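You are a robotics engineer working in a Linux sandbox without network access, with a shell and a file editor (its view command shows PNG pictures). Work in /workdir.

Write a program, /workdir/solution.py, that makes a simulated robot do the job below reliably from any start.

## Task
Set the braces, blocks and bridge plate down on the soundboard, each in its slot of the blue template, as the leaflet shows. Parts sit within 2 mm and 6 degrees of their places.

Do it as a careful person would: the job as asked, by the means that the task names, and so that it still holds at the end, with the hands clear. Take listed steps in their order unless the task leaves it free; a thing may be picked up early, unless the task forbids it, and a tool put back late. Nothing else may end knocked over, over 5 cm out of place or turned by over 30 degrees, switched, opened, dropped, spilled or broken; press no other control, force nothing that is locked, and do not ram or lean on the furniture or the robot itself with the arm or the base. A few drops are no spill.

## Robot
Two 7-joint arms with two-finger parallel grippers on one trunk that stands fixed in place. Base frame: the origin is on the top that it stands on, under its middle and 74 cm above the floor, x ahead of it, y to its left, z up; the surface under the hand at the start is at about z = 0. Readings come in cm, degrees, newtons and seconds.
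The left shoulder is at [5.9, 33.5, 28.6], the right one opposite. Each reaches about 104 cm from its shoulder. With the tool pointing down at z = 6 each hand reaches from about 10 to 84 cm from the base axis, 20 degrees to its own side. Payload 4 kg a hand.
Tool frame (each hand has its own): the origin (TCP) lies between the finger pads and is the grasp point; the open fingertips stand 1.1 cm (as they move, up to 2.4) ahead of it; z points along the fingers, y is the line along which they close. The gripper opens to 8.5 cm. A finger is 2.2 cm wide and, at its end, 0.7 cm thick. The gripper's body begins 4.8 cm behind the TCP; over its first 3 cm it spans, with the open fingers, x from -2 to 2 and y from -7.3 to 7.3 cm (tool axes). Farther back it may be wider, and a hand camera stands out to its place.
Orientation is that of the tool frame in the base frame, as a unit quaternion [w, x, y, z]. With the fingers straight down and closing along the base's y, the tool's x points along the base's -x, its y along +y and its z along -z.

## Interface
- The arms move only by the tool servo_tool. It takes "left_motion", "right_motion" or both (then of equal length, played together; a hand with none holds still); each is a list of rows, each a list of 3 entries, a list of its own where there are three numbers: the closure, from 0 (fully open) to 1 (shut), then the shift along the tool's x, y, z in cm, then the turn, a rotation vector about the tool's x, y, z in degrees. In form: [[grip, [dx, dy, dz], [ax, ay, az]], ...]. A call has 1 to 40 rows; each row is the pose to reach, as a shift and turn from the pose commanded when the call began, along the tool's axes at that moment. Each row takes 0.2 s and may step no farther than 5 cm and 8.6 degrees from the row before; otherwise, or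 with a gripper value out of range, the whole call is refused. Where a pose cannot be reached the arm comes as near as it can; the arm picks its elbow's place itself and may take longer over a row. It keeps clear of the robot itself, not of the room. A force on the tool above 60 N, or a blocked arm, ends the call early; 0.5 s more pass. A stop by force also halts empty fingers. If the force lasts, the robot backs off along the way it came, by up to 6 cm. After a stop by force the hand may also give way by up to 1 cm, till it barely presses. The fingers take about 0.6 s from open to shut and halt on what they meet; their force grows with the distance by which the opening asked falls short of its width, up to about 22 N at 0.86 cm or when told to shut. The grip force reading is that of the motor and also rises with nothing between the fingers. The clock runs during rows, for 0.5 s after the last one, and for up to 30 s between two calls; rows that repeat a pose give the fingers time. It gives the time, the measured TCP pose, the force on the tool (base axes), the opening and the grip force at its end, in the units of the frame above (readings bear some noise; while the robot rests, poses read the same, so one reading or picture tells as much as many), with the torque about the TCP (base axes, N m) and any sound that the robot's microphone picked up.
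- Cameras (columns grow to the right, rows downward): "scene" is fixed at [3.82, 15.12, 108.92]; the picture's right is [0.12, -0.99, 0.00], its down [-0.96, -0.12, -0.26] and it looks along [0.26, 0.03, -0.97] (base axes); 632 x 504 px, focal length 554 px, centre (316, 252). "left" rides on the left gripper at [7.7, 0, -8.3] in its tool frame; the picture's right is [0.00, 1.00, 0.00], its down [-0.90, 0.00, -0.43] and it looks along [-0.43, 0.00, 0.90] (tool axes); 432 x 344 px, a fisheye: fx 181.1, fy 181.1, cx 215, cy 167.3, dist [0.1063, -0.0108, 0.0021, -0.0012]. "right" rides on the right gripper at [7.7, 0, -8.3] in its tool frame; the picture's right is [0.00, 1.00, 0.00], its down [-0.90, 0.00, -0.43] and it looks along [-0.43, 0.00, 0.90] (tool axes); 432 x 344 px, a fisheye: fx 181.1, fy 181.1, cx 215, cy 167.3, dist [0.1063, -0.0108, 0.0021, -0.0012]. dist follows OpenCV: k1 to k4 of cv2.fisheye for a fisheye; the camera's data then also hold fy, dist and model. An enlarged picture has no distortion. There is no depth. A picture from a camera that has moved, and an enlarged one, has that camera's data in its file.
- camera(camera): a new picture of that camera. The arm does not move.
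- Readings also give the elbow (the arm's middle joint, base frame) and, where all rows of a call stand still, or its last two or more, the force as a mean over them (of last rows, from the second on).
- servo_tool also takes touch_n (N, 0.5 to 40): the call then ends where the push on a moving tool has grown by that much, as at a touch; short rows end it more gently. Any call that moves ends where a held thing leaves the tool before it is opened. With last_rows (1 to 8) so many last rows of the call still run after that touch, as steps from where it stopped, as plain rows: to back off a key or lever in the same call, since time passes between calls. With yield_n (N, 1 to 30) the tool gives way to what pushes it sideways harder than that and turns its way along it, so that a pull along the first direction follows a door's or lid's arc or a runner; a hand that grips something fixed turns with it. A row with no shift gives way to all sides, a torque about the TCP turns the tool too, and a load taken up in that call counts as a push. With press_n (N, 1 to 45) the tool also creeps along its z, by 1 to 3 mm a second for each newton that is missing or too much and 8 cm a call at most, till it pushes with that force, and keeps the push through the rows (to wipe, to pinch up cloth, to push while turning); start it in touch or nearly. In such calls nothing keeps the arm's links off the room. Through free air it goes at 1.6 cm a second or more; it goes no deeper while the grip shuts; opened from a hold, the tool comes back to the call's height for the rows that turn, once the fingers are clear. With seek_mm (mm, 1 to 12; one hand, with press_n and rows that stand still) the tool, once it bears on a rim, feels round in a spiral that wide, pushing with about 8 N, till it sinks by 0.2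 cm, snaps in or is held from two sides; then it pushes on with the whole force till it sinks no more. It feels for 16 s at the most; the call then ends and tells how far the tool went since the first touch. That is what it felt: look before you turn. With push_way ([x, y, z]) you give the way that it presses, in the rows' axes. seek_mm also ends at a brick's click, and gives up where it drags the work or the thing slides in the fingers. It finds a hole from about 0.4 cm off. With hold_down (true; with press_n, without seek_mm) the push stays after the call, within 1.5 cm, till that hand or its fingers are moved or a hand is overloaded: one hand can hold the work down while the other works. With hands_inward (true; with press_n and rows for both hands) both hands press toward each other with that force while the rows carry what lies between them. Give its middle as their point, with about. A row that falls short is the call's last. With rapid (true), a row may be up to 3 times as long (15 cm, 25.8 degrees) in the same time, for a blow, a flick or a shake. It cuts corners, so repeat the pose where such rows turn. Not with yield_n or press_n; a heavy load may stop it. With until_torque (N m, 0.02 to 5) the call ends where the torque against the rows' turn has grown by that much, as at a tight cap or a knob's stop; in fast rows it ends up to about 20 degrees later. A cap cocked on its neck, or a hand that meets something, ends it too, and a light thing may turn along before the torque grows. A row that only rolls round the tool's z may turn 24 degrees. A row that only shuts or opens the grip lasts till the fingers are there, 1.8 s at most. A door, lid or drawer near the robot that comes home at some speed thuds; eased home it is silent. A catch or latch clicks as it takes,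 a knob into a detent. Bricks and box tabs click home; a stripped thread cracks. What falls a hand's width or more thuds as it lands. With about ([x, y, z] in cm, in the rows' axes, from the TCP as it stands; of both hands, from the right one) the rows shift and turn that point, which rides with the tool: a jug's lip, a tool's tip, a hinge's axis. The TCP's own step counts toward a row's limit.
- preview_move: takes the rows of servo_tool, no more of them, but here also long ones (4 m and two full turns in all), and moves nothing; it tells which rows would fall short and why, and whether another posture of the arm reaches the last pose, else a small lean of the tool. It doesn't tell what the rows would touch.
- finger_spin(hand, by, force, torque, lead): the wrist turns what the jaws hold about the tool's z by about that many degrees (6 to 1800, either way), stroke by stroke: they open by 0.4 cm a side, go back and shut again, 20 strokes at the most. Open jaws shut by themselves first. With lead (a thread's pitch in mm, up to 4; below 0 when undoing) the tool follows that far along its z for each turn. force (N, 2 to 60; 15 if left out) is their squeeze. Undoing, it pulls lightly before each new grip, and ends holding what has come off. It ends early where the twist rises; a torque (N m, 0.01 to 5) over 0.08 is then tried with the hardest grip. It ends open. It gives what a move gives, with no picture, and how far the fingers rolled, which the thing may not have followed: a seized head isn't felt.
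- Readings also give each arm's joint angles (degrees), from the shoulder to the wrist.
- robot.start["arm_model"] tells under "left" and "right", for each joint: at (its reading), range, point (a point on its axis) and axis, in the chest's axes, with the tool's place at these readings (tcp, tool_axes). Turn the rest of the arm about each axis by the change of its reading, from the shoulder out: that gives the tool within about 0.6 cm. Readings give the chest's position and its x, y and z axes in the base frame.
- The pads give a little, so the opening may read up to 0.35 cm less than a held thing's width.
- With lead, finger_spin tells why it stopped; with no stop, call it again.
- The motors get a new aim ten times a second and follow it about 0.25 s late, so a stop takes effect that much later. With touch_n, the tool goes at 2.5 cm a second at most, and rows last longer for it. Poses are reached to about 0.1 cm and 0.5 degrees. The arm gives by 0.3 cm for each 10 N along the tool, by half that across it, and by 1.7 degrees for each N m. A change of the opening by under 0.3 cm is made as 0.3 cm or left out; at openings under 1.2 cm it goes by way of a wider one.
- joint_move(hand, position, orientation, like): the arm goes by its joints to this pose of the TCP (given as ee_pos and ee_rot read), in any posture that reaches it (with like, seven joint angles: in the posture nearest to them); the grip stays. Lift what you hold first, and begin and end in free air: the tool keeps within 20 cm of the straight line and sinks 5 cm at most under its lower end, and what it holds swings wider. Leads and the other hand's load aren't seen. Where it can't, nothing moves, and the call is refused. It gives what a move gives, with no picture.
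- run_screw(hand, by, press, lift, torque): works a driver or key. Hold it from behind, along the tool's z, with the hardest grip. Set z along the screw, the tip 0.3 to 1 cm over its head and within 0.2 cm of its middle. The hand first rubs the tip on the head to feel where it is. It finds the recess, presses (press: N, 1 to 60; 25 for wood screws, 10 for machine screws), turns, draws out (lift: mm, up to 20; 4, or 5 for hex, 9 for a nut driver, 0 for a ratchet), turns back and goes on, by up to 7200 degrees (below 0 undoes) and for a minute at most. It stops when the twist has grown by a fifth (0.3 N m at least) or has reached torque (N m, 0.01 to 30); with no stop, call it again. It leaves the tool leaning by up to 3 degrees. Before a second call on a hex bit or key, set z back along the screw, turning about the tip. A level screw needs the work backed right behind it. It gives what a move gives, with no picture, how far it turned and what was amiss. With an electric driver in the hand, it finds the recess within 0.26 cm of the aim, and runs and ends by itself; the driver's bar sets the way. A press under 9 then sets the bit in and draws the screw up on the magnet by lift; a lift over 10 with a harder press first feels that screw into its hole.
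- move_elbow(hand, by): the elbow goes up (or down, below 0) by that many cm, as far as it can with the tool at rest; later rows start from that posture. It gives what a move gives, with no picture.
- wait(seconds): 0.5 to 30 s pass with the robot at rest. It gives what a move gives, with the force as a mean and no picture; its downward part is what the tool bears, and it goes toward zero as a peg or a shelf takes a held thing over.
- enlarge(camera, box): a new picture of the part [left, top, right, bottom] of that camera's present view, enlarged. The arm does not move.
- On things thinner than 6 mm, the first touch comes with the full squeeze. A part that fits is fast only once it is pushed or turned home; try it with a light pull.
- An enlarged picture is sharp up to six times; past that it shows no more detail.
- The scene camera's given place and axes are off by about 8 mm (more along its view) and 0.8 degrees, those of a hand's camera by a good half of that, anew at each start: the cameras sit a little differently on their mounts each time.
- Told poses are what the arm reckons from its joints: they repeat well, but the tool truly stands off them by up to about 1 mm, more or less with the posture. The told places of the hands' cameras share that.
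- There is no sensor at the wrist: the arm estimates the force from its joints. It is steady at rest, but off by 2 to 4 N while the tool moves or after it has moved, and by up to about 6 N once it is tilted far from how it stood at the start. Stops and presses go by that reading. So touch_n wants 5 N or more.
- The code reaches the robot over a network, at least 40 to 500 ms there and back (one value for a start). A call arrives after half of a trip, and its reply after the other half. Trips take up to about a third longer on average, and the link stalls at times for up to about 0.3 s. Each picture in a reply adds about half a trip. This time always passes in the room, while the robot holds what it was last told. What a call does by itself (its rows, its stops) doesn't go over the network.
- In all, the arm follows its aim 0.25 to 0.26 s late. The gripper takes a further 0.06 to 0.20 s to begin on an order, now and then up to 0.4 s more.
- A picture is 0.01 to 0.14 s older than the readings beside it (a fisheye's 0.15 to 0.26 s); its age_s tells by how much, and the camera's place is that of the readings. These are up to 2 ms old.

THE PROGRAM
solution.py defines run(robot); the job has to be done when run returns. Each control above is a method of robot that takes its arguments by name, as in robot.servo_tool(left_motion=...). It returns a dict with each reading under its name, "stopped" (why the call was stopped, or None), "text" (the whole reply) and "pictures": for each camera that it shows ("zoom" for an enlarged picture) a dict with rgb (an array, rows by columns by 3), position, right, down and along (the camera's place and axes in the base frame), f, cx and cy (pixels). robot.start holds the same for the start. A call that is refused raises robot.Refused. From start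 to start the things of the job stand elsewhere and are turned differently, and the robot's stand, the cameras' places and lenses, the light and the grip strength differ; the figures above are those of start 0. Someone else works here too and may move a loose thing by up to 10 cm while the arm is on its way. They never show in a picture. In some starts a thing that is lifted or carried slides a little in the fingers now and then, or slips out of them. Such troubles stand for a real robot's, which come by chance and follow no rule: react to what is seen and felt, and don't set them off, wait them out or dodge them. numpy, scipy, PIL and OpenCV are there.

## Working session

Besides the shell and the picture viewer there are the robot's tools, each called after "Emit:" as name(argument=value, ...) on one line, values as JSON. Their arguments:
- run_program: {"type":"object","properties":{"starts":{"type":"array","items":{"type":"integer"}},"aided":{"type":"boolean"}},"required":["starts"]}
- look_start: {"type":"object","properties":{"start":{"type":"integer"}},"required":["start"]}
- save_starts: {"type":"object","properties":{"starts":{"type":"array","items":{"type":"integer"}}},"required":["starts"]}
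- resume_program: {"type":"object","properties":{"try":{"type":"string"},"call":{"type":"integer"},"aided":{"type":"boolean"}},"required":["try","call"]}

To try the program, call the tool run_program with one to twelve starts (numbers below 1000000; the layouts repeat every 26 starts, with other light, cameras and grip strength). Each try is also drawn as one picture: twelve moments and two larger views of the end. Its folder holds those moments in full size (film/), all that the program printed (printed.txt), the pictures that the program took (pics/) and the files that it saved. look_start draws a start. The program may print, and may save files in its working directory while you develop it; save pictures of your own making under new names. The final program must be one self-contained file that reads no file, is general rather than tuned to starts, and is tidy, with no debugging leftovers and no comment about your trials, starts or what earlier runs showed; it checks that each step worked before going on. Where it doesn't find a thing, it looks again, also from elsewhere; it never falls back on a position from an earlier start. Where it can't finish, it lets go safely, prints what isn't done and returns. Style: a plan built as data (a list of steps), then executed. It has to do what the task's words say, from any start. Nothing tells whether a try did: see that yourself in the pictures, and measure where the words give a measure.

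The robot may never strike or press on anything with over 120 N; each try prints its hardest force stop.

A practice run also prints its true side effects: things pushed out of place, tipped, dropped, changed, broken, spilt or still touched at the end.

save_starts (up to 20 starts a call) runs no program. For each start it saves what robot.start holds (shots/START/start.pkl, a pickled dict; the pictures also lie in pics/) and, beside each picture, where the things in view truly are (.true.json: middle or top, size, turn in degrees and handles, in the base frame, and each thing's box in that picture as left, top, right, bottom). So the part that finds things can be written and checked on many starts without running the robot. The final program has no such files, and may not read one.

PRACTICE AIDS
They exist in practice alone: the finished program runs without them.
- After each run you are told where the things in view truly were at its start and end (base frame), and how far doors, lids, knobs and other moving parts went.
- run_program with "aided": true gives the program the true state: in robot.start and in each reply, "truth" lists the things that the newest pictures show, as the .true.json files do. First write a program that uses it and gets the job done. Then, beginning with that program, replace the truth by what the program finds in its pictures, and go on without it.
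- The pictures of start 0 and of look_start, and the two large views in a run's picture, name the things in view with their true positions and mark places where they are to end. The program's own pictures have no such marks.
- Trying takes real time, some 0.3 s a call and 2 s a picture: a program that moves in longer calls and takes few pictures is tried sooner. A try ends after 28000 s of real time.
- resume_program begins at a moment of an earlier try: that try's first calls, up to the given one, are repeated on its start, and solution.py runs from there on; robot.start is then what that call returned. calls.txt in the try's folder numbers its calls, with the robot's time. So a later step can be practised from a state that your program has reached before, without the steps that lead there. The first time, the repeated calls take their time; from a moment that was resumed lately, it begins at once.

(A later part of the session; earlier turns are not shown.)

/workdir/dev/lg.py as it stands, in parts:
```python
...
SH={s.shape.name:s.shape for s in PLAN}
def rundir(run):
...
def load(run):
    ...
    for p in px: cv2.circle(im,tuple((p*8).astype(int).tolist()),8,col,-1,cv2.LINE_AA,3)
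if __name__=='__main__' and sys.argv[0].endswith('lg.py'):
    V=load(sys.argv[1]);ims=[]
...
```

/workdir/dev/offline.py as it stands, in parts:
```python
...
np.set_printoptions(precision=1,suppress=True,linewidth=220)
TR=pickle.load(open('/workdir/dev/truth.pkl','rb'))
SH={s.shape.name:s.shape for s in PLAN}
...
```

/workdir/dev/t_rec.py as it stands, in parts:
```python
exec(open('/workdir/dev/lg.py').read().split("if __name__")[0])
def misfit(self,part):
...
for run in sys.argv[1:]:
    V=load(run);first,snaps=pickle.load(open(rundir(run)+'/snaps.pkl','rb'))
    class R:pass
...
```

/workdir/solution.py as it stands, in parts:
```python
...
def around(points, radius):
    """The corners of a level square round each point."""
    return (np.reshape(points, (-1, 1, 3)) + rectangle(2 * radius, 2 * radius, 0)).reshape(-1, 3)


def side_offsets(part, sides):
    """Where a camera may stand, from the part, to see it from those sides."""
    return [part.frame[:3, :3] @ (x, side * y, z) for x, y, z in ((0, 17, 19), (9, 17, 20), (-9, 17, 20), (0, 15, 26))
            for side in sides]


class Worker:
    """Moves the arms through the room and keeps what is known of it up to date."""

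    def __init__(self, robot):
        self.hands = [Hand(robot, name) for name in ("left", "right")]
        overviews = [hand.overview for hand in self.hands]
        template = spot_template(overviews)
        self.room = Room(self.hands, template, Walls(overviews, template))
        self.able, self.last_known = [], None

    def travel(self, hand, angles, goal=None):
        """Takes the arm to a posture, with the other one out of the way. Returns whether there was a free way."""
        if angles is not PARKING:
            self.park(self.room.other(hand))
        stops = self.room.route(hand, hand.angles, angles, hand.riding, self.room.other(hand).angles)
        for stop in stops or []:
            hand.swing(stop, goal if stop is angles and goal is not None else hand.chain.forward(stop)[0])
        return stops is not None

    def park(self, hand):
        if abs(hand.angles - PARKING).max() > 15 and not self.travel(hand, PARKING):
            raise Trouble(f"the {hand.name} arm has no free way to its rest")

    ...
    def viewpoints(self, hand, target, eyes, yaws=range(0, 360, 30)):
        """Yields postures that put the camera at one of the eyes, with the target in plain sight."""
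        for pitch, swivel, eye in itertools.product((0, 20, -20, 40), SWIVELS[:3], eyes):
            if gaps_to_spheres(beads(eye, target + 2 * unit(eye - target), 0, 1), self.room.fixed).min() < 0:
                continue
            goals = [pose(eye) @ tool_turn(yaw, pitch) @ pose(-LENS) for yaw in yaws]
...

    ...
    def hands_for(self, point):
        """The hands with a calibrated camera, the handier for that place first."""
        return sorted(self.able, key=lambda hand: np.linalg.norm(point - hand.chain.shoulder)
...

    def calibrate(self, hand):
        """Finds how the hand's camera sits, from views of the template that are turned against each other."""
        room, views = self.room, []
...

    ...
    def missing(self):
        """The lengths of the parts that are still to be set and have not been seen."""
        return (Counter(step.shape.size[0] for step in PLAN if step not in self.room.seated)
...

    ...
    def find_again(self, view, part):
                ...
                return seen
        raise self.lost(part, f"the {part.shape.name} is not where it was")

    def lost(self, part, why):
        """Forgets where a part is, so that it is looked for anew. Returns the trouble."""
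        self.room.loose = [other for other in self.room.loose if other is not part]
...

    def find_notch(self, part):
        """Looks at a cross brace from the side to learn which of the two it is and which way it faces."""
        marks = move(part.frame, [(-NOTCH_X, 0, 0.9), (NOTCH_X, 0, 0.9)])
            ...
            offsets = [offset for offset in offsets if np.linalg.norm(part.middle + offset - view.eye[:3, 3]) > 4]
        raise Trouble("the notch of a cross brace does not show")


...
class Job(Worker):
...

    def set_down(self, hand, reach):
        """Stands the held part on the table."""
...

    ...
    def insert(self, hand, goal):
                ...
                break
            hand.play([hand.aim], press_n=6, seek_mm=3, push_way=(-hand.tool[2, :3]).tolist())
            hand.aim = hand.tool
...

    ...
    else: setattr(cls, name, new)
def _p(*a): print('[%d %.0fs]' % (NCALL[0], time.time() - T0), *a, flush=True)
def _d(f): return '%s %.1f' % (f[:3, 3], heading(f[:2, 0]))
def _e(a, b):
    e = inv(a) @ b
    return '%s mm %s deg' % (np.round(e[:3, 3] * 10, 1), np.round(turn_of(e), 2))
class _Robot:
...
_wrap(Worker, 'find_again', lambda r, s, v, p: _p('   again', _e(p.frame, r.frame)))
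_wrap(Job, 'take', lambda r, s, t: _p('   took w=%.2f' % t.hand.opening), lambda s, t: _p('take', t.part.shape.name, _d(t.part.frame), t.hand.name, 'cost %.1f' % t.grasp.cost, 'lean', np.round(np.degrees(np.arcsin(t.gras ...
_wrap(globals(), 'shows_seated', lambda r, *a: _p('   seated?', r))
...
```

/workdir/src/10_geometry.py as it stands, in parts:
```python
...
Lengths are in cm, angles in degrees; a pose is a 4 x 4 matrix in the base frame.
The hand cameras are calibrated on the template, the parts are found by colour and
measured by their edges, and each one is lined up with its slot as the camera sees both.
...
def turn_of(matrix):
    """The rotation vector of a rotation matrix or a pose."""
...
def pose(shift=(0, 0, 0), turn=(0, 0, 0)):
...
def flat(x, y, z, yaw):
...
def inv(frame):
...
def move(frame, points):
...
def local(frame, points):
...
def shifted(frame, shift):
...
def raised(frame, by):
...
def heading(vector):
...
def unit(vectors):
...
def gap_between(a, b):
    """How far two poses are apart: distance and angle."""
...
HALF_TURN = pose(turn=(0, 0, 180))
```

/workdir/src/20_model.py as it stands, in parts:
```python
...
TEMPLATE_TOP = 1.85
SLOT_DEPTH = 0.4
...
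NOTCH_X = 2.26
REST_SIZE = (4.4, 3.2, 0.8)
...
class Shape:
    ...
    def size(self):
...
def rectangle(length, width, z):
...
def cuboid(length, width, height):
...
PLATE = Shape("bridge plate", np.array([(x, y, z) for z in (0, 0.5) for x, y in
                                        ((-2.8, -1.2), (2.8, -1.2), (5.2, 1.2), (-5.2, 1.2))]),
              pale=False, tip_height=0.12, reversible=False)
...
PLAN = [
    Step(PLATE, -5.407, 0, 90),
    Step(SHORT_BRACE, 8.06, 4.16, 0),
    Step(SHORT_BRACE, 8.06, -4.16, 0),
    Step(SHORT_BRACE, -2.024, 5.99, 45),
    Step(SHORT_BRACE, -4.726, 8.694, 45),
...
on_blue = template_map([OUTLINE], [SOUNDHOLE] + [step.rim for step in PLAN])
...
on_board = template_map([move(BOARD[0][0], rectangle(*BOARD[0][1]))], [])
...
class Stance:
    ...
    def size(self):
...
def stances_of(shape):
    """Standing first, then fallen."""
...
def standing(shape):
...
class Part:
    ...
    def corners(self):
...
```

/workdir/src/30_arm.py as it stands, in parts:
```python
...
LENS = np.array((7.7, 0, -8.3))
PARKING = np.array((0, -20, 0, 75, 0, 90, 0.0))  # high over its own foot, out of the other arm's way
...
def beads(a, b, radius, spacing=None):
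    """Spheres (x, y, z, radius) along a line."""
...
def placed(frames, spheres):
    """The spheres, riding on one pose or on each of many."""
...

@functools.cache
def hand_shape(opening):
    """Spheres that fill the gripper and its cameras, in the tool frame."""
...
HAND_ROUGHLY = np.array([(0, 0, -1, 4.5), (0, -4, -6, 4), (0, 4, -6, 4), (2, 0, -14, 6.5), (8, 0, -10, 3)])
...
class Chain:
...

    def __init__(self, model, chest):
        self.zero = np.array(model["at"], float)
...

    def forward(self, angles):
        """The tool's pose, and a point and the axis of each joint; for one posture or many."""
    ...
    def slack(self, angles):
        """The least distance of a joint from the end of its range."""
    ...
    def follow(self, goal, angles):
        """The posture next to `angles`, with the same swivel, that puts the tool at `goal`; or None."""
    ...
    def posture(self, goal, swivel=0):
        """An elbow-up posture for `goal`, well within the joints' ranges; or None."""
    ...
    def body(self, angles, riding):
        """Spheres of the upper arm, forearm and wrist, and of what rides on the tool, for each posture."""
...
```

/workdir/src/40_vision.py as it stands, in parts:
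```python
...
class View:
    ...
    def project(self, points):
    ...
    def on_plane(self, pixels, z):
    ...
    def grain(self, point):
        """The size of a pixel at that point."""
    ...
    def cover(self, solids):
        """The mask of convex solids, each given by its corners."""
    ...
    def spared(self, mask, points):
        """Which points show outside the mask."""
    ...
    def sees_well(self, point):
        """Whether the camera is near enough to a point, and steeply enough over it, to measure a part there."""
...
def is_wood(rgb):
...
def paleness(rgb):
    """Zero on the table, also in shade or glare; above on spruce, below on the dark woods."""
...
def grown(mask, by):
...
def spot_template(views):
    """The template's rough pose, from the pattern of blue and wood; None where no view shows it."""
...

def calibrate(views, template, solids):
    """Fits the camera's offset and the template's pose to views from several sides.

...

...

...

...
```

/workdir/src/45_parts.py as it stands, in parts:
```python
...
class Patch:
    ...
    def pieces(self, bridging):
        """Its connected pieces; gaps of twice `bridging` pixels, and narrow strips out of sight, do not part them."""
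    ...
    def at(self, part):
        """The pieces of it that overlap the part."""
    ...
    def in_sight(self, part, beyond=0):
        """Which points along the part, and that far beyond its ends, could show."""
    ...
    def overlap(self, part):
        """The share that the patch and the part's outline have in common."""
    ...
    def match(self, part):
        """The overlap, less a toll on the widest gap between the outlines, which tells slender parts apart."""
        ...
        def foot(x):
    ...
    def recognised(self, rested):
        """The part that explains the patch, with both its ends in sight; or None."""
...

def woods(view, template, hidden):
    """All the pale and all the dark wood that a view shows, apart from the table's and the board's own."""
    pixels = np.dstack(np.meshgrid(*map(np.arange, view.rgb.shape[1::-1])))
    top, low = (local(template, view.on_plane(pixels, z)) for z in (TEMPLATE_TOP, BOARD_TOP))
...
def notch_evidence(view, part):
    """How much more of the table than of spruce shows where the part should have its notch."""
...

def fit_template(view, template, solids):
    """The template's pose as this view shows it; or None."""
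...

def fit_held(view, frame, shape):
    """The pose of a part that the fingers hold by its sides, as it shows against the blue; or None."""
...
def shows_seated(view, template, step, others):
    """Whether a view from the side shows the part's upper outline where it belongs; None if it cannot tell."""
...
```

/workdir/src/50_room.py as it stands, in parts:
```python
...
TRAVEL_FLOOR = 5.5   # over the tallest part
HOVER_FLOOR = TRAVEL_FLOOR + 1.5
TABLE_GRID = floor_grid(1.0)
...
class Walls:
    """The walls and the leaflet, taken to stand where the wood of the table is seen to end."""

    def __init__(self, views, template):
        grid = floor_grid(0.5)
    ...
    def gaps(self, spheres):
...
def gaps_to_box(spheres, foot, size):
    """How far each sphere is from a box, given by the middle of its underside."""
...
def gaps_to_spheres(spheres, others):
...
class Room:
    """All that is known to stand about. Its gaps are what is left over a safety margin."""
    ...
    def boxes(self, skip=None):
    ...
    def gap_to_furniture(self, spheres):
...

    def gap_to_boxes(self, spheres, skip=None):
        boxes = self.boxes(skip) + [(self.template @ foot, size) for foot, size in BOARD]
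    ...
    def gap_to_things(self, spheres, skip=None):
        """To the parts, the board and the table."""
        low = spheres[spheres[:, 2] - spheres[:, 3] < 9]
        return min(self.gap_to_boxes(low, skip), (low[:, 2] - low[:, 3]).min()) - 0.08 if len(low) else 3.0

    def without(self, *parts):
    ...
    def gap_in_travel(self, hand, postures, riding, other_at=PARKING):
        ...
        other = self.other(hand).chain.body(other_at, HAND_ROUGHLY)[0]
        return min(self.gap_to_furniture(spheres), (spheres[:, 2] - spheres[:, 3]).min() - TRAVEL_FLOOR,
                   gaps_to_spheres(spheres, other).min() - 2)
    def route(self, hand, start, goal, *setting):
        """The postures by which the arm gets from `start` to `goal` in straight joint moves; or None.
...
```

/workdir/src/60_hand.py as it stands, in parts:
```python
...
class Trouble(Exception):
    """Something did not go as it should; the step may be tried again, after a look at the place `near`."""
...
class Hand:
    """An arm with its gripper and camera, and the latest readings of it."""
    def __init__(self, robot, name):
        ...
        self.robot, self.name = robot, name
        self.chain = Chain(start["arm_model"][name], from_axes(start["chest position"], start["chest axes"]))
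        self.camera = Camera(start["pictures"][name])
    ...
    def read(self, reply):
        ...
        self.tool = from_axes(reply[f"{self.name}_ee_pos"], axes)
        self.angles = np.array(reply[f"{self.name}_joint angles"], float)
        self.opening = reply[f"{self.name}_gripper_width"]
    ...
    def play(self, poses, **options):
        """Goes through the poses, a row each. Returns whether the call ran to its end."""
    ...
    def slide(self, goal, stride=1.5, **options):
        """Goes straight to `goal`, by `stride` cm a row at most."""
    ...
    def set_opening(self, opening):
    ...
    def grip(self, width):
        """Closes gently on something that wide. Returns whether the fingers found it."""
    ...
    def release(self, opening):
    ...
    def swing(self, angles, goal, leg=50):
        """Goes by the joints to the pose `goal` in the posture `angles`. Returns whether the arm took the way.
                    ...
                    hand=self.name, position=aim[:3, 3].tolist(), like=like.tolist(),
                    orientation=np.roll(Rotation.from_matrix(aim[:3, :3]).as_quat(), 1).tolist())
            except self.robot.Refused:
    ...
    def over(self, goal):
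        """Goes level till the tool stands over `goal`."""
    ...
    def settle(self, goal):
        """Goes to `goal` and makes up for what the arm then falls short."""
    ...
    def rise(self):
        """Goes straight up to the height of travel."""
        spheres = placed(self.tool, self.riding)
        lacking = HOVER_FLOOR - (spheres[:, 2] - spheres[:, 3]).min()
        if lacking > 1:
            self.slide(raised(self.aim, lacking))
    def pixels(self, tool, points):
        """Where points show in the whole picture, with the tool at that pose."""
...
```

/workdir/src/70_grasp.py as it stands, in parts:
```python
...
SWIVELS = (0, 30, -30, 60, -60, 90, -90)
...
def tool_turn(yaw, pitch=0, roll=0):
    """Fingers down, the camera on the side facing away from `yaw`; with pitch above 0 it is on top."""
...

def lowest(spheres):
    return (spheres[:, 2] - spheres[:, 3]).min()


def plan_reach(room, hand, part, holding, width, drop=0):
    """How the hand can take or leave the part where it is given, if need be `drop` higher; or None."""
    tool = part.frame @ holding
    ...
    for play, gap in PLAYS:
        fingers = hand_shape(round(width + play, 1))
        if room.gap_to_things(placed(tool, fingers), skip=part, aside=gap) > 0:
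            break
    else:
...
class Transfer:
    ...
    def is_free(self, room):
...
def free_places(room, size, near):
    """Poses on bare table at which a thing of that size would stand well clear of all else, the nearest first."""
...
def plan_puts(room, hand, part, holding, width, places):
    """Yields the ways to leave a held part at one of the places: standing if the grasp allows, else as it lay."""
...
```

```bash
cd /workdir; python3 - <<'EOF'
def sub(f,a,b,n=1):
    s=open(f).read(); assert s.count(a)>=1,(f,a); open(f,'w').write(s.replace(a,b) if n==0 else s.replace(a,b,n))
sub('src/70_grasp.py','''        fingers = hand_shape(round(width + play, 1))
        if room.gap_to_things(placed(tool, fingers), skip=part, aside=gap) > 0:
''','''        fingers = hand_shape(round(width + play + 2 * gap, 1))
        if room.gap_to_things(placed(tool, fingers), skip=part) > 0:
''')
sub('src/70_grasp.py','''def lowest(spheres):
    return (spheres[:, 2] - spheres[:, 3]).min()


''','')
sub('src/30_arm.py','''@functools.cache
def hand_shape''','''def lowest(spheres):
    return (spheres[:, 2] - spheres[:, 3]).min()


@functools.cache
def hand_shape''')
sub('src/50_room.py','(low[:, 2] - low[:, 3]).min())','lowest(low))')
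sub('src/50_room.py','(spheres[:, 2] - spheres[:, 3]).min() - TRAVEL_FLOOR','lowest(spheres) - TRAVEL_FLOOR')
sub('src/60_hand.py','''        spheres = placed(self.tool, self.riding)
        lacking = HOVER_FLOOR - (spheres[:, 2] - spheres[:, 3]).min()
''','''        lacking = HOVER_FLOOR - lowest(placed(self.tool, self.riding))
''')
EOF
cat > src/80_worker.py <<'EOF'


# ---------------------------------------------------------------- moving about and looking

def around(points, radius):
    """The corners of a level square round each point."""
    return (np.reshape(points, (-1, 1, 3)) + rectangle(2 * radius, 2 * radius, 0)).reshape(-1, 3)


def side_offsets(part, sides):
    """Where a camera may stand, from the part, to see it from those sides."""
    return [part.foot[:3, :3] @ (x, side * y, z) for x, y, z in ((0, 17, 19), (9, 17, 20), (-9, 17, 20), (0, 15, 26))
            for side in sides]


class Worker:
    """Moves the arms through the room and keeps what is known of it up to date."""

    def __init__(self, robot):
        self.hands = [Hand(robot, name) for name in ("left", "right")]
        overviews = [hand.overview for hand in self.hands]
        template = spot_template(overviews)
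        self.room = Room(self.hands, template, Walls(overviews, template))
        self.able = []   # the hands whose cameras are calibrated
        self.hints = []  # places where something showed that could not be made out

    def travel(self, hand, angles, goal=None):
        """Takes the arm to a posture, with the other one out of the way. Returns whether there was a free way."""
        other = self.room.other(hand)
        if angles is not PARKING:
            self.park(other)
        goal = hand.chain.forward(angles)[0] if goal is None else goal
        for _ in range(4):
            stops = self.room.route(hand, hand.angles, angles, hand.riding, other.angles)
            if stops is None:
                break
            if all(hand.swing(stop, goal if stop is angles else hand.chain.forward(stop)[0]) for stop in stops):
                return True
        return False

    def park(self, hand):
        if abs(hand.angles - PARKING).max() > 15 and not self.travel(hand, PARKING):
            raise Trouble(f"the {hand.name} arm has no free way to its rest")

    def look(self, hand, points):
        view = hand.look(points)
        other = self.room.other(hand)
        view.hidden = view.behind(np.vstack([
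            self.room.fixed, hand.chain.body(hand.angles, hand_shape(round(hand.opening, 1)))[0],
            other.chain.body(other.angles, HAND_ROUGHLY)[0]]))
        view.hidden[[0, -1]] = view.hidden[:, [0, -1]] = 1
        return view

    def viewpoints(self, hand, target, eyes, yaws):
        """Yields postures that put the camera at one of the eyes, with the target in plain sight."""
        for pitch, swivel, eye in itertools.product((0, 20, -20, 40), SWIVELS[:3], eyes):
            if gaps_to_spheres(beads(eye, target + 2 * unit(eye - target), 0, 1), self.room.fixed).min() < 0:
                continue
            goals = [pose(eye) @ tool_turn(yaw, pitch) @ pose(-LENS) for yaw in yaws]
            askew = [np.linalg.norm((hand.pixels(goal, target) - (215, 110)) / (110, 65)) for goal in goals]
            postures = [hand.chain.posture(goal, swivel) for goal, off in zip(goals, askew) if off < 1]
            postures = [angles for angles in postures
                        if angles is not None and self.room.gap_in_travel(hand, angles, hand.riding) > 0.5]
            if postures:
                yield min(postures, key=lambda angles: abs(angles - hand.angles).max())

    def face(self, target, offsets, hands=None, yaws=range(0, 360, 30)):
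        """Takes a camera to one of the offsets from the target, the earlier the better. Returns its hand, or None."""
        for hand in hands or self.hands_for(target):
            for angles in itertools.islice(self.viewpoints(hand, target, [target + way for way in offsets], yaws), 3):
                if self.travel(hand, angles):
                    return hand
        return None

    def hands_for(self, point):
        """The hands with a calibrated camera, the handier for that place first."""
        return sorted(self.able, key=lambda hand: np.linalg.norm(point - hand.chain.shoulder)
                      + 25 * (abs(hand.angles - PARKING).max() < 15))

    def calibrate(self, hand):
        """Finds how the hand's camera sits, from views of the template that are turned against each other."""
        room, views = self.room, []
        inward = heading(hand.chain.shoulder - room.template[:3, 3])
        offsets = [(0, 0, 26)] + [move(flat(0, 0, 0, inward + way), (9, 0, 25)) for way in (180, 0, 90, -90)]
        for turn, x, y in ((-135, -6, 0), (-45, 5, 3), (45, -6, 0), (135, 5, -3)):
            target = move(room.template, (x, y, 0))
            if self.face(target, offsets, [hand], [inward + turn + by for by in (0, 20, -20)]):
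                views.append(self.look(hand, around(target, 20)))
        template = calibrate(views, room.template, [part.corners for part in room.parts]) if len(views) > 1 else None
        if template is not None:
            self.able.append(hand)
            room.template, room.walls = template, Walls([each.overview for each in self.hands], template)
            for view in views:
                self.note(view)

    def review(self, wood, part):
        """Checks a known part against the wood that a view shows. Returns whether the view casts doubt on it."""
        room, view = self.room, wood.view
        others = room.without(part)
        wood = wood.without(grown(view.cover([other.corners for other in others.parts]), 2))
        expected = cv2.countNonZero(view.cover([part.corners]) & wood.clear)
        if not view.sees_well(part.middle) or expected < 150 or wood.in_sight(part).mean() < 0.4:
            return False
        patch = wood.at(part)
        if len(patch.pixels) < 0.2 * expected or len(patch.rim) < 12:
            room.loose.remove(part)
            return False
        fitted = patch.fitted(part, others.rested)
        if patch.match(fitted) < 0.5:
            return True
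        part.foot = fitted.foot
        return False

    def discover(self, patch, doubted):
        """Adds the part that a patch shows, in place of the doubted ones that it overlaps."""
        room = self.room
        part = patch.recognised(room.without(*doubted).rested)
        if part:
            room.loose = [old for old in room.loose if old not in doubted or not patch.overlap(old)] + [part]
            if part.shape is PLATE and room.rests is None:
                room.rests = [raised(part.foot, -REST_SIZE[2])]
        return part

    def note(self, view):
        """Brings the list of loose parts up to date with a view. Returns the parts that it casts doubt on."""
        room = self.room
        pale, dark = woods(view, room.template, view.hidden)
        doubted = [part for part in list(room.loose) if self.review(pale if part.shape.pale else dark, part)]
        for wood, bridging in itertools.product((dark, pale), (3, 1)):
            known = grown(view.cover([part.corners for part in room.parts if part not in doubted]), 2)
            rests = view.cover([move(foot, cuboid(*np.add(REST_SIZE, 0.8))) for foot in room.rests or []])
            for patch in wood.without(known).pieces(bridging):
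                spot = view.on_plane(patch.pixels.mean(axis=0), 1)
                if (room.walls.gaps(np.r_[spot, 0][None])[0] > 0.3 and rests[patch.mask > 0].mean() < 0.85
                        and not (view.sees_well(spot) and self.discover(patch, doubted))
                        and bridging == 1 and 0.8 < len(patch.pixels) * view.grain(spot) ** 2 < 80):
                    self.hints.append(spot)
        colours = view.colours(view.project(TABLE_GRID))
        room.bare |= (is_wood(colours) & (abs(paleness(colours)) < 0.02) & view.spared(view.hidden, TABLE_GRID)
                      & ~on_board(local(room.template, TABLE_GRID)))
        return [part for part in doubted if part in room.loose]

    def missing(self):
        """The lengths of the parts that are still to be set and have not been seen."""
        return (Counter(step.shape.size[0] for step in PLAN if step not in self.room.seated)
                - Counter(part.shape.size[0] for part in self.room.loose))

    def examine(self, spot, earlier_eyes):
        """Looks at a place from a new side, if possible with nothing fixed in front of it or behind it."""
        def crowding(offset):
            sight = np.linspace(np.r_[spot + offset, 0], np.r_[spot + (0, 0, 1), 5], 25)
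            return -min(0, gaps_to_spheres(sight, self.room.fixed).min())

        offsets = [(0, 0, 30)] + [move(flat(0, 0, 0, way), (aside, 0, 27))
                                  for aside in (11, 19) for way in range(0, 360, 45)]
        offsets = [offset for offset in offsets if all(np.linalg.norm(spot + offset - eye) > 10 for eye in earlier_eyes)]
        hand = self.face(spot, sorted(offsets, key=crowding)[:7])
        if hand:
            self.note(self.look(hand, around(spot, 18)))
            earlier_eyes.append(move(hand.tool, LENS))

    def search(self, found, near=None):
        """Looks at what has not been made out, and twice over the table, till found() holds or all is seen."""
        room, visits, eyes = self.room, [], []
        grid = [move(room.template, (x, y, -TEMPLATE_TOP)) for x in range(-45, 28, 18) for y in range(-27, 28, 18)]
        grid = [spot for spot in grid if room.walls.gaps(np.r_[spot, 0][None])[0] > 0] * 2
        self.hints += [] if near is None else [near * (1, 1, 0) + (0, 0, 1)]
        while not found():
            middle = np.mean([part.middle for part in room.loose] or [room.template[:3, 3]], axis=0)
            spots = [(spot, 0) for spot in self.hints if room.gap_to_parts(spot) > 1] + [(spot, 14) for spot in grid]
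            repeats = [sum(np.linalg.norm(spot - visit) < 5 for visit in visits) for spot, _ in spots]
            costs = [toll + 25 * count + np.linalg.norm(spot - (middle if near is None else near)) if count < 2
                     else np.inf for (spot, toll), count in zip(spots, repeats)]
            if min(costs) == np.inf:
                return False
            spot = spots[np.argmin(costs)][0]
            self.examine(spot, eyes if repeats[np.argmin(costs)] else [])
            visits.append(spot)
            eyes += [move(hand.tool, LENS) for hand in self.hands]
        self.hints = []
        return True

    def confirm(self, view, part):
        """Measures a part anew, as far as the view shows it."""
        before = part.foot
        doubted = self.note(view)
        distance, angle = gap_between(before, part.foot)
        if part in doubted:
            raise self.lost(part, f"the {part.shape.name} does not look as it did")
        if part not in self.room.loose or distance > 1.5 or angle > 20:
            raise Trouble(f"the {part.shape.name} is not where it was", near=part.middle)

    def lost(self, part, why):
        """Forgets where a part is, so that it is looked for anew. Returns the trouble."""
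        self.room.loose.remove(part)
        return Trouble(why, near=part.middle)

    def find_notch(self, part):
        """Looks at a cross brace from the side to learn which of the two it is and which way it faces."""
        marks = move(part.frame, [(-NOTCH_X, 0, 0.9), (NOTCH_X, 0, 0.9)])
        offsets = [offset for offset in side_offsets(part, (1, -1)) if self.room.gap_to_boxes(
            np.vstack([beads(mark, part.middle + offset, 0.3, 0.3) for mark in marks]), skip=part) > 0]
        while hand := self.face(part.middle, offsets):
            view = self.look(hand, around(part.corners[:4], 2))
            self.confirm(view, part)
            options = [Part(standing(shape), part.foot @ turn, True)
                       for shape in (WIDE_BRACE, SLIM_BRACE) for turn in (pose(), HALF_TURN)]
            options.sort(key=lambda option: notch_evidence(view, option))
            best, second = (notch_evidence(view, option) for option in options[:-3:-1])
            if best > max(0.025, 1.5 * second):
                self.room.loose[self.room.loose.index(part)] = options[-1]
                return
            offsets = [offset for offset in offsets if np.linalg.norm(part.middle + offset - view.eye[:3, 3]) > 4]
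        raise Trouble("the notch of a cross brace does not show")
EOF
cat > src/90_job.py <<'EOF'


# ---------------------------------------------------------------- the job

VIEW_HEIGHT = 1.6  # of a held part over the template while both are measured: clear of the seated braces


class Job(Worker):
    def take(self, hand, part, grasp):
        """Measures the part twice more on the way down, grips it and lifts it."""
        for height in (2.5, 0):
            self.confirm(self.look(hand, around(part.corners, 4)), part)
            reach = plan_reach(self.room, hand, part, grasp.tool, grasp.width)
            if reach is None:
                raise Trouble(f"there is no room for the fingers at the {part.shape.name}")
            if abs(reach.opening - hand.asked) > 0.1:
                hand.set_opening(reach.opening)
            hand.over(reach.tool)
            if not hand.slide(raised(reach.tool, height), touch_n=7):
                raise self.lost(part, f"the fingers met something at the {part.shape.name}")
        hand.settle(reach.tool)
        if not hand.grip(grasp.width):
            hand.release(reach.opening)
            if part.shape is PLATE:
                self.room.rests = []
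            raise self.lost(part, f"the fingers missed the {part.shape.name}")
        self.room.loose.remove(part)
        miss = (inv(part.frame @ grasp.tool) @ hand.tool)[:3, 3]
        hand.load, hand.held = part, inv(grasp.holding @ pose(miss * (1, 0, 1)))
        hand.rise()

    def carry(self, hand, reach):
        if not self.travel(hand, reach.angles, reach.hover):
            raise Trouble(f"there is no free way for the {hand.load.shape.name}")

    def set_down(self, hand, reach):
        """Leaves the held part on the table."""
        self.carry(hand, reach)
        hand.slide(raised(reach.tool, 1.8))
        hand.slide(raised(reach.tool, -0.6), stride=0.25, touch_n=5)
        hand.release(reach.opening)
        self.room.loose.append(reach.part)
        hand.rise()

    def showing_places(self, hand, seat):
        """Poses beside the seat at which the held part's end would show against the blue, the best first."""
        shape, lens = hand.load.shape, local(hand.held, LENS)
        end = shape.corners[np.sign(lens[0]) * shape.corners[:, 0] > 0]
        end = np.vstack([end + (np.sign(lens[0]) * out, 0, 0) for out in (0, 0.3, 0.6)])

        def flaws(frame):
            eye, spots = move(frame, lens), move(frame, end)
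            behind = eye + (spots - eye) * (eye[2] / (eye[2] - spots[:, 2:]))
            return 10 * (1 - on_blue(behind).mean()) + np.linalg.norm(frame[:2, 3] - seat[:2, 3]) / 2

        frames = [raised(seat, VIEW_HEIGHT - seat[2, 3]) @ pose((x, side * (y + shape.size[1]), 0))
                  for x in (0, 1.5, -1.5) for y in (0.6, 1.2, 2) for side in (1, -1)]
        for frame in sorted(frames, key=flaws):
            tool = self.room.template @ frame @ inv(hand.held)
            angles = hand.chain.follow(tool, hand.angles)
            if angles is not None and hand.chain.slack(angles) > 1:
                spheres = hand.chain.body(angles, hand.riding)[0]
                if self.room.gap_to_furniture(spheres) > -0.3 and self.room.gap_to_things(spheres) > 0:
                    yield tool

    def line_up(self, hand, seat):
        """Measures the held part and the template in one view. Returns the tool's pose that seats the part."""
        room, shape = self.room, hand.load.shape
        for tool in itertools.islice(self.showing_places(hand, seat), 3):
            hand.over(tool)
            hand.slide(tool)
            view = self.look(hand, around(move(tool @ hand.held, shape.corners[:4]), 4 if shape.pale else 5.5))
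            held = Part(standing(shape), hand.tool @ hand.held)
            template = fit_template(view, room.template, [part.corners for part in room.parts + [held]])
            if template is not None:
                higher = template[2, 3] - TEMPLATE_TOP
                frame = fit_held(view, raised(held.frame, higher), shape)
                if frame is not None:
                    hand.held = inv(hand.tool) @ raised(frame, -higher)
                    return template @ seat @ inv(frame) @ hand.tool
        raise Trouble(f"the {shape.name} does not show in the hand")

    def insert(self, hand, goal):
        """Lowers the held part and feels for the slot. Returns whether it sank in."""
        hand.over(goal)
        hand.settle(raised(goal, 1.8 if hand.load.shape is SLIM_BRACE else 0.8))
        hand.slide(raised(goal, -0.3), stride=0.25, touch_n=5)
        for _ in range(3):
            if hand.tool[2, 3] - goal[2, 3] < 0.15:
                break
            hand.play([hand.aim], press_n=6, seek_mm=3, push_way=(-hand.tool[2, :3]).tolist())
            hand.aim = hand.tool
        return hand.tool[2, 3] - goal[2, 3] < 0.15

    def seat(self, hand, step, reach):
        """Sets the held part into its slot and lets go."""
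        seat = inv(self.room.template) @ reach.part.frame
        for _ in range(3):
            goal = self.line_up(hand, seat)
            if self.insert(hand, goal):
                hand.release(reach.opening)
                self.room.seated[step] = Part(standing(step.shape), self.room.template @ step.seat)
                hand.rise()
                return
            hand.slide(raised(goal, VIEW_HEIGHT + SLOT_DEPTH))
        raise Trouble(f"the {step.shape.name} does not go into its slot")

    def verdicts(self, step, side):
        """Whether each end of a part shows in its seat, as seen from one side; None for an end that does not show."""
        room, part = self.room, self.room.seated[step]
        hand = self.face(part.middle, side_offsets(part, [side]))
        length, verdicts = step.shape.size[0], []
        for x in ([0] if length < 11 else [-length / 4, length / 4]) if hand else []:
            view = self.look(hand, around(move(part.frame, (x, 0, 0)), 7))
            template = fit_template(view, room.template, [each.corners for each in room.parts])
            others = [each.corners for each in room.parts if each is not part]
            verdicts.append(None if template is None else shows_seated(view, template, step, others))
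        return verdicts

    def sits(self, step):
        """Looks at a part from one side, and from the other if it is flat or in doubt."""
        verdicts = self.verdicts(step, 1)
        if step.shape is PLATE or not verdicts or not all(verdicts):
            verdicts += self.verdicts(step, -1)
        return verdicts.count(False) <= (step.shape is not PLATE and verdicts.count(True) > 1)

    def rub_in(self, hand, reach):
        """Presses a fingertip on the plate and circles, so that it slides into its slot."""
        hand.set_opening(0)
        if self.travel(hand, reach.angles, reach.hover):
            hand.slide(raised(reach.tool, 1.5))
            hand.slide(raised(reach.tool, -0.5), stride=0.25, touch_n=5)
            circles = [shifted(hand.aim, move(flat(0, 0, 0, angle), (0.3 * np.sin(np.radians(angle / 6)), 0, 0)))
                       for angle in range(30, 1081, 30)]
            hand.play(circles, press_n=6, push_way=(-hand.tool[2, :3]).tolist())
            hand.rise()

    def candidates(self, step):
        """The loose parts that a step could use, the nearest to its slot first."""
        room, seat = self.room, self.room.template @ step.seat
        while True:
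            parts = [part for part in room.loose if part.shape.size[0] == step.shape.size[0]]
            fitting = [part for part in parts if not step.shape.notch_z or part.facing_known and part.shape is step.shape]
            unknown = [part for part in parts if not part.facing_known]
            if fitting or not any(map(is_ready, unknown)):
                return sorted(fitting or unknown, key=lambda part: np.linalg.norm(part.middle - seat[:3, 3]))
            self.find_notch(next(filter(is_ready, unknown)))

    def transfers(self, step):
        """Yields ways to get on with a step: a part goes to its seat, or to a better place."""
        room, seat, parts = self.room, self.room.template @ step.seat, self.candidates(step)
        for plan in (plan_setting, plan_staging):
            for part in parts:
                yield from plan(room, self.hands_for(part.middle), part, seat)

    def advance(self, step, tried):
        """Makes one transfer toward a step. Returns whether there was one to try."""
        for transfer in itertools.islice(self.transfers(step), 12):
            hand = transfer.hand
            if tried[hand, transfer.grasp] > 1 or not transfer.is_free(self.room):
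                continue
            hand.set_opening(transfer.pick.opening)
            if self.travel(hand, transfer.pick.angles, transfer.pick.hover):
                tried[hand, transfer.grasp] += 1
                self.take(hand, transfer.pick.part, transfer.grasp)
                if not transfer.to_slot:
                    self.set_down(hand, transfer.put)
                    return True
                self.carry(hand, transfer.put)
                self.seat(hand, step, transfer.put)
                if not self.sits(step):
                    print(f"The {step.shape.name} does not sit in its slot.")
                return True
        return False

    def recover(self):
        """Gets both hands up, and empty."""
        room = self.room
        for hand in self.hands:
            hand.rise()
            if hand.load is not None:
                places = list(itertools.islice(free_places(room, hand.load.shape.size, hand.tool[:3, 3]), 400))
                reaches = plan_puts(room, hand, hand.load, inv(hand.held), hand.span, places)
                for reach in itertools.islice(reaches, 8):
                    if room.route(hand, hand.angles, reach.angles, hand.riding):
                        self.set_down(hand, reach)
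                        break

    def do(self, step):
        tried, near = Counter(), None
        for _ in range(8):
            try:
                self.recover()
                if not self.search(lambda: step.shape.size[0] not in self.missing(), near):
                    print(f"The {step.shape.name} is not to be seen.")
                    return
                near = None
                if not self.advance(step, tried):
                    print(f"There is no way to take the {step.shape.name}.")
                    return
            except Trouble as trouble:
                print(f"Trying again: {trouble}.")
                near = trouble.near
            if step in self.room.seated:
                return

    def prepare(self):
        for hand in self.hands[::-1]:
            self.calibrate(hand)
        self.search(lambda: not self.missing())


def run(robot):
    job = Job(robot)
    job.prepare()
    for step in PLAN:
        job.do(step)
    job.recover()
    print("Not done:", [step.shape.name for step in PLAN if step not in job.room.seated])
EOF
python3 - <<'EOF'
def sub(f,a,b,n=1):
    s=open(f).read(); assert s.count(a)>=1,(f,a); open(f,'w').write(s.replace(a,b) if n==0 else s.replace(a,b,n))
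sub('/workdir/src/50_room.py','''    def gap_to_boxes(self''','''    def gap_to_parts(self, point):
        return min((gaps_to_box(np.r_[point, 0][None], *box)[0] for box in self.boxes()), default=np.inf)

    def gap_to_boxes(self''')
sub('/workdir/src/45_parts.py','''def woods(view, template, hidden):''','''def woods(view, template):''')
sub('/workdir/src/45_parts.py','''    pixels = np.dstack(np.meshgrid(*map''','''    hidden, pixels = view.hidden, np.dstack(np.meshgrid(*map''')
sub('/workdir/src/80_worker.py','woods(view, room.template, view.hidden)','woods(view, room.template)')
EOF
cat > dev/wrap.py <<'EOF'


# ======== development wrapper
import pickle, time, traceback, os
np.set_printoptions(precision=2, suppress=True, linewidth=220)
LOG = []; T0 = time.time(); NCALL = [0]
def _wrap(cls, name, after=None, before=None):
    old = getattr(cls, name) if not isinstance(cls, dict) else cls[name]
    def new(*a, **k):
        if before: before(*a, **k)
        r = old(*a, **k)
        if after: after(r, *a, **k)
        return r
    if isinstance(cls, dict): cls[name] = new
    else: setattr(cls, name, new)
_print = print
def _p(*a): _print('[%d %.0fs]' % (NCALL[0], time.time() - T0), *a, flush=True)
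print = _p
def _d(f): return '%s %.1f' % (f[:3, 3], heading(f[:2, 0]))
def _pd(p): return '%s%s %s' % (p.shape.name, '' if p.stance.standing else ' FALLEN%d' % stances_of(p.shape).index(p.stance), _d(p.foot))
def _e(a, b):
    e = inv(a) @ b
    return '%s mm %s deg' % (np.round(e[:3, 3] * 10, 1), np.round(turn_of(e), 2))
def _pack(p): return (p.shape.name, p.frame, stances_of(p.shape).index(p.stance), p.foot, p.facing_known)
class _Robot:
    def __init__(self, r): self.r, self.start, self.Refused, self.last = r, r.start, r.Refused, r.start
    def __getattr__(self, n):
        def f(**k):
            NCALL[0] += 1
            try:
                self.last = out = getattr(self.r, n)(**k)
            except self.Refused as e:
                NCALL[0] -= 1
                _p('REFUSED', n, e, k.get('hand'), np.array(k.get('like', 0)), 'from', np.array(self.last[k.get('hand', 'left') + '_joint angles']))
                raise
            if out.get('stopped') or 'seek_mm' in k: _p('   ', n, {a: b for a, b in k.items() if 'motion' not in a and a not in ('like', 'orientation', 'push_way', 'position')}, 'STOP', str(out.get('stopped'))[:90])
            return out
        return f
def _look(v, self, hand, points):
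    v.call = NCALL[0]
    LOG.append(dict(call=NCALL[0], hand=hand.name, picture=v.picture, tool=hand.tool, opening=hand.opening, hidden=np.packbits(v.hidden), offset=hand.camera.offset, gains=hand.camera.gains,
                    template=self.room.template, load=hand.load and hand.load.shape.name, held=hand.held, truth=hand.robot.last.get('truth'), rests=self.room.rests, angles=hand.angles,
                    loose=[_pack(p) for p in self.room.loose], seated=[PLAN.index(s) for s in self.room.seated]))
_wrap(Worker, 'look', _look)
_wrap(Worker, 'calibrate', lambda r, s, h: _p('calibrated', h.name, h in s.able, h.camera.offset[:3, 3], turn_of(h.camera.offset), _d(s.room.template), len(s.room.loose)))
_wrap(Worker, 'find_notch', lambda r, s, p: _p('notch', [_pd(q) for q in s.room.loose if q.facing_known]))
_wrap(Worker, 'examine', lambda r, s, spot, e: _p('   examined', spot[:2], len(s.room.loose), [float(k) for k in s.missing()]))
_wrap(Worker, 'discover', lambda r, s, p, d: r and SNAPS and _p('   discovered', _pd(r), '%.2f' % p.match(r)))
_B = [None]
_wrap(Worker, 'confirm', lambda r, s, v, p: _p('   again', _e(_B[0], p.foot)), lambda s, v, p: _B.__setitem__(0, p.foot))
_wrap(Job, 'take', lambda r, s, h, p, g: _p('   took w=%.2f' % h.opening), lambda s, h, p, g: _p('take', _pd(p), h.name, 'cost %.1f' % g.cost, 'lean', np.round(np.degrees(np.arcsin((p.stance.frame @ g.tool)[:2, 2]))), 'x %.1f' % g.tool[0, 3], 'open %.1f' % h.asked))
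_wrap(Job, 'set_down', None, lambda s, h, r: _p('set down', _pd(r.part)))
_wrap(Job, 'verdicts', lambda r, *a: _p('   seated?', r))
def _snap(job, step):
    room = job.room
    SNAPS[NCALL[0]] = dict(step=PLAN.index(step), template=room.template, rests=room.rests, bare=room.bare.copy(), able=[h.name for h in job.able],
        loose=[_pack(p) for p in room.loose], seated=[PLAN.index(s) for s in room.seated],
        hands={h.name: (h.camera.offset, h.asked, h.aim) for h in job.hands})
    _p('STEP', PLAN.index(step), step.shape.name, len(room.loose))
SNAPS = {}
_wrap(Job, 'do', None, _snap)
_wrap(globals(), 'fit_held', lambda r, v, f, *a: _p('   held', None if r is None else _e(f, r)))
_wrap(globals(), 'fit_template', lambda r, v, f, *a: _p('   template', None if r is None else _e(f, r)))
_wrap(Job, 'insert', lambda r, s, h, g: _p('   insert', r, _e(g, h.tool), 'dz %.1f' % (10 * (h.tool[2, 3] - g[2, 3])), h.force))
_wrap(Trouble, '__init__', lambda r, s, why, near=None: near is not None and _p('   near', near))
_run = run
RESUME = None
def _restore(job, sn):
    room = job.room; SH = {s.shape.name: s.shape for s in PLAN}
    for h in job.hands:
        h.camera.offset, h.asked, h.aim = sn['hands'][h.name]
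    room.template, room.rests, room.bare = sn['template'], sn['rests'], sn['bare']
    room.walls = Walls([h.overview for h in job.hands], room.template)
    job.able = [h for h in job.hands if h.name in sn['able']]
    room.loose = [Part(stances_of(SH[n])[k], foot, known) for n, f, k, foot, known in sn['loose']]
    room.seated = {PLAN[k]: Part(standing(PLAN[k].shape), room.template @ PLAN[k].seat) for k in sn['seated']}
def _resumed(robot):
    d, call = RESUME
    first, snaps = pickle.load(open(d + '/snaps.pkl', 'rb')); sn = snaps[call]; now = robot.start
    robot.start = first; job = Job(robot); NCALL[0] = call
    for h in job.hands: h.read(now)
    _restore(job, sn)
    return job, sn['step']
def _rest(job, k):
    for step in PLAN[k:]: job.do(step)
    job.recover()
def run(robot):
    robot = _Robot(robot)
    try:
        _rest(*_resumed(robot)) if RESUME else _run(robot)
    finally:
        pickle.dump(LOG, open('log.pkl', 'wb')); pickle.dump((robot.start, SNAPS), open('snaps.pkl', 'wb')); _p('end')
        _print('\n'.join([' '] * 1500))
EOF
sed -i 's/for n,f in v.e\[.loose.\]/for n,f,*_ in v.e["loose"]/' dev/lg.py
cat > dev/t_note.py <<'EOF'
exec(open('/workdir/dev/lg.py').read().split("if __name__")[0])
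import time
TR=pickle.load(open('/workdir/dev/truth.pkl','rb'))
run=sys.argv[1];V=load(run);s=int(rundir(run).split('start')[-1])%26
first,snaps=pickle.load(open(rundir(run)+'/snaps.pkl','rb'))
class R:pass
r=R();r.start=first;job=Job(r);room=job.room;room.template=list(snaps.values())[0]['template'];room.walls=Walls([h.overview for h in job.hands],room.template)
last={e.e['hand']:e.camera.offset for e in V.values()}
def label(p,truth):
    t=min(truth,key=lambda t:np.linalg.norm(np.array(t['centre'][:2])-p.middle[:2]));return '%s%s %s z%.1f | %s %.2f'%(p.shape.name,'' if p.stance.standing else ' FALLEN',p.middle[:2],p.foot[2,3],'ok' if t['name'].replace('slim','wide')==p.shape.name else 'WRONG '+t['name'],np.linalg.norm(np.array(t['centre'][:2])-p.middle[:2]))
for c,v in V.items():
    if c>int(sys.argv[2]):break
    v.camera.offset=last[v.e['hand']];v.hidden[[0,-1]]=v.hidden[:,[0,-1]]=1
    room.seated={PLAN[k]:Part(standing(PLAN[k].shape),room.template@PLAN[k].seat) for k in v.e['seated']}
    if v.e['load']: continue
    old=list(room.loose);job.hints=[];t=time.time();d=job.note(v);truth=(v.e['truth'] or [])+TR[s]
    out=['+'+label(p,truth) for p in room.loose if p not in old]+['-'+label(p,truth) for p in old if p not in room.loose]+['?'+label(p,truth) for p in d]
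    if out or len(sys.argv)>3: print(c,v.eye[:3,3].round(),len(room.loose),'%.1fs'%(time.time()-t),'; '.join(out),'hints',[h[:2].round().tolist() for h in job.hints])
EOF
sh dev/devbuild.sh; python3 dev/t_note.py 015_start1 200 v | cut -c1-330
```

```text
5 [35. -6. 28.] 5 0.4s +tail block [31.6  17.51] z0.0 | ok 0.14; +short brace [43.82 11.28] z0.0 | ok 0.22; +short brace [33.16 12.22] z0.0 | ok 0.16; +short brace [23.85 12.69] z0.0 | ok 0.10; +short brace FALLEN [25.71 22.51] z0.0 | ok 0.36 hints [[44.0, 31.0], [46.0, -17.0], [47.0, -8.0], [58.0, -4.0], [62.0, 15.0], [50.0, 16
8 [ 39. -17.  28.] 5 0.3s  hints [[30.0, -34.0], [25.0, -35.0], [57.0, -13.0], [42.0, -34.0], [43.0, -38.0], [45.0, -17.0], [39.0, 17.0]]
11 [36. -6. 28.] 5 0.1s  hints [[30.0, -34.0], [25.0, -36.0], [58.0, -5.0], [48.0, -6.0], [46.0, -38.0], [-8.0, -14.0]]
14 [ 33. -16.  28.] 5 0.3s  hints [[25.0, -36.0], [24.0, -36.0], [24.0, -38.0], [24.0, -40.0], [30.0, -34.0], [61.0, -21.0], [48.0, -8.0], [42.0, -34.0], [61.0, -0.0], [59.0, -5.0], [42.0, -43.0], [60.0, -9.0], [41.0, -61.0]]
19 [36. -5. 28.] 6 0.2s +long tone bar [45.83 16.03] z0.0 | ok 0.13 hints [[26.0, -19.0], [43.0, 20.0], [50.0, 26.0], [59.0, -2.0], [64.0, -10.0]]
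22 [ 39. -16.  28.] 6 0.2s  hints [[60.0, -20.0], [60.0, 4.0], [45.0, -37.0], [43.0, -34.0], [44.0, -25.0], [60.0, -19.0], [74.0, -13.0], [46.0, 19.0]]
25 [36. -5. 28.] 6 0.2s  hints [[46.0, -13.0], [40.0, 19.0], [37.0, 25.0], [-8.0, -20.0]]
28 [ 33. -16.  28.] 6 0.2s  hints [[24.0, -37.0], [29.0, -38.0], [-9.0, -23.0], [43.0, -52.0]]
31 [27. 16. 34.] 12 0.5s +tail block FALLEN [ 7.11 23.89] z0.0 | WRONG neck block 0.73; +bridge plate [46.27 30.59] z0.8 | ok 0.07; +short tone bar [22.47 31.7 ] z0.0 | ok 0.03; +short brace [ 5.96 17.13] z0.0 | ok 0.17; +short brace [25.81 22.13] z0.0 | ok 0.11; +transverse bar [43.24 19.44] z0.0 | ok 0.07; +short brace [46.98 
34 [45. 16. 34.] 13 0.3s +wide cross brace [45.84 25.94] z0.0 | ok 0.06 hints [[25.0, -36.0], [30.0, -34.0], [53.0, 38.0], [72.0, -8.0]]
37 [26. 34. 34.] 13 0.3s  hints [[3.0, 22.0], [8.0, 25.0], [45.0, 39.0]]
40 [45. 34. 34.] 14 0.2s +wide cross brace [48.04 38.87] z0.0 | ok 0.05 hints []
44 [27. -2. 34.] 14 0.1s  hints [[24.0, -34.0], [35.0, 7.0], [58.0, -9.0], [37.0, -38.0], [43.0, -43.0]]
47 [45. -2. 34.] 14 0.5s  hints [[60.0, 9.0], [63.0, 0.0], [66.0, 16.0], [67.0, 6.0], [69.0, 6.0], [61.0, 8.0], [59.0, -7.0], [61.0, -19.0], [70.0, -25.0], [56.0, -21.0], [37.0, -38.0], [46.0, -34.0], [30.0, -40.0], [44.0, -41.0]]
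51 [ 8.  6. 33.] 14 0.2s  hints [[59.0, -9.0]]
55 [63. 16. 34.] 14 0.3s  hints [[61.0, -6.0], [61.0, 3.0], [61.0, 9.0], [61.0, 18.0]]
58 [63. 34. 34.] 14 0.2s ?transverse bar [43.02 19.42] z0.0 | ok 0.20 hints [[59.0, 4.0], [45.0, 19.0]]
62 [ 9. -2. 34.] 14 0.1s  hints [[-9.0, -7.0], [-11.0, 11.0]]
66 [63. -2. 34.] 14 0.4s  hints [[71.0, -12.0], [70.0, -0.0], [70.0, 12.0], [59.0, -24.0], [60.0, -20.0], [69.0, -14.0], [68.0, -15.0], [73.0, 2.0], [69.0, 20.0], [69.0, 21.0], [72.0, 31.0]]
69 [ 45. -20.  34.] 14 0.7s  hints [[30.0, -36.0], [25.0, -36.0], [24.0, -37.0], [24.0, -36.0], [57.0, -37.0], [44.0, -37.0], [40.0, -35.0], [29.0, -37.0], [69.0, -19.0], [59.0, -17.0], [71.0, -12.0], [59.0, -5.0], [72.0, -4.0], [70.0, 3.0], [56.0, 3.0], [59.0, 16.0]]
75 [ 27. -21.  34.] 14 0.4s  hints [[24.0, -34.0], [24.0, -41.0], [24.0, -36.0], [24.0, -38.0], [24.0, -39.0], [38.0, -28.0], [43.0, -39.0], [40.0, -34.0], [36.0, -34.0], [37.0, -44.0], [26.0, -48.0], [-11.0, -62.0]]
79 [ 63. -21.  34.] 14 0.5s  hints [[70.0, -8.0], [68.0, -10.0], [61.0, -49.0], [27.0, -64.0], [25.0, -34.0], [72.0, -10.0], [69.0, -17.0], [60.0, -46.0], [60.0, -20.0], [48.0, -5.0], [47.0, -48.0], [44.0, -42.0], [40.0, -27.0], [43.0, -54.0], [28.0, -57.0]]
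83 [  9. -21.  34.] 14 0.1s  hints []
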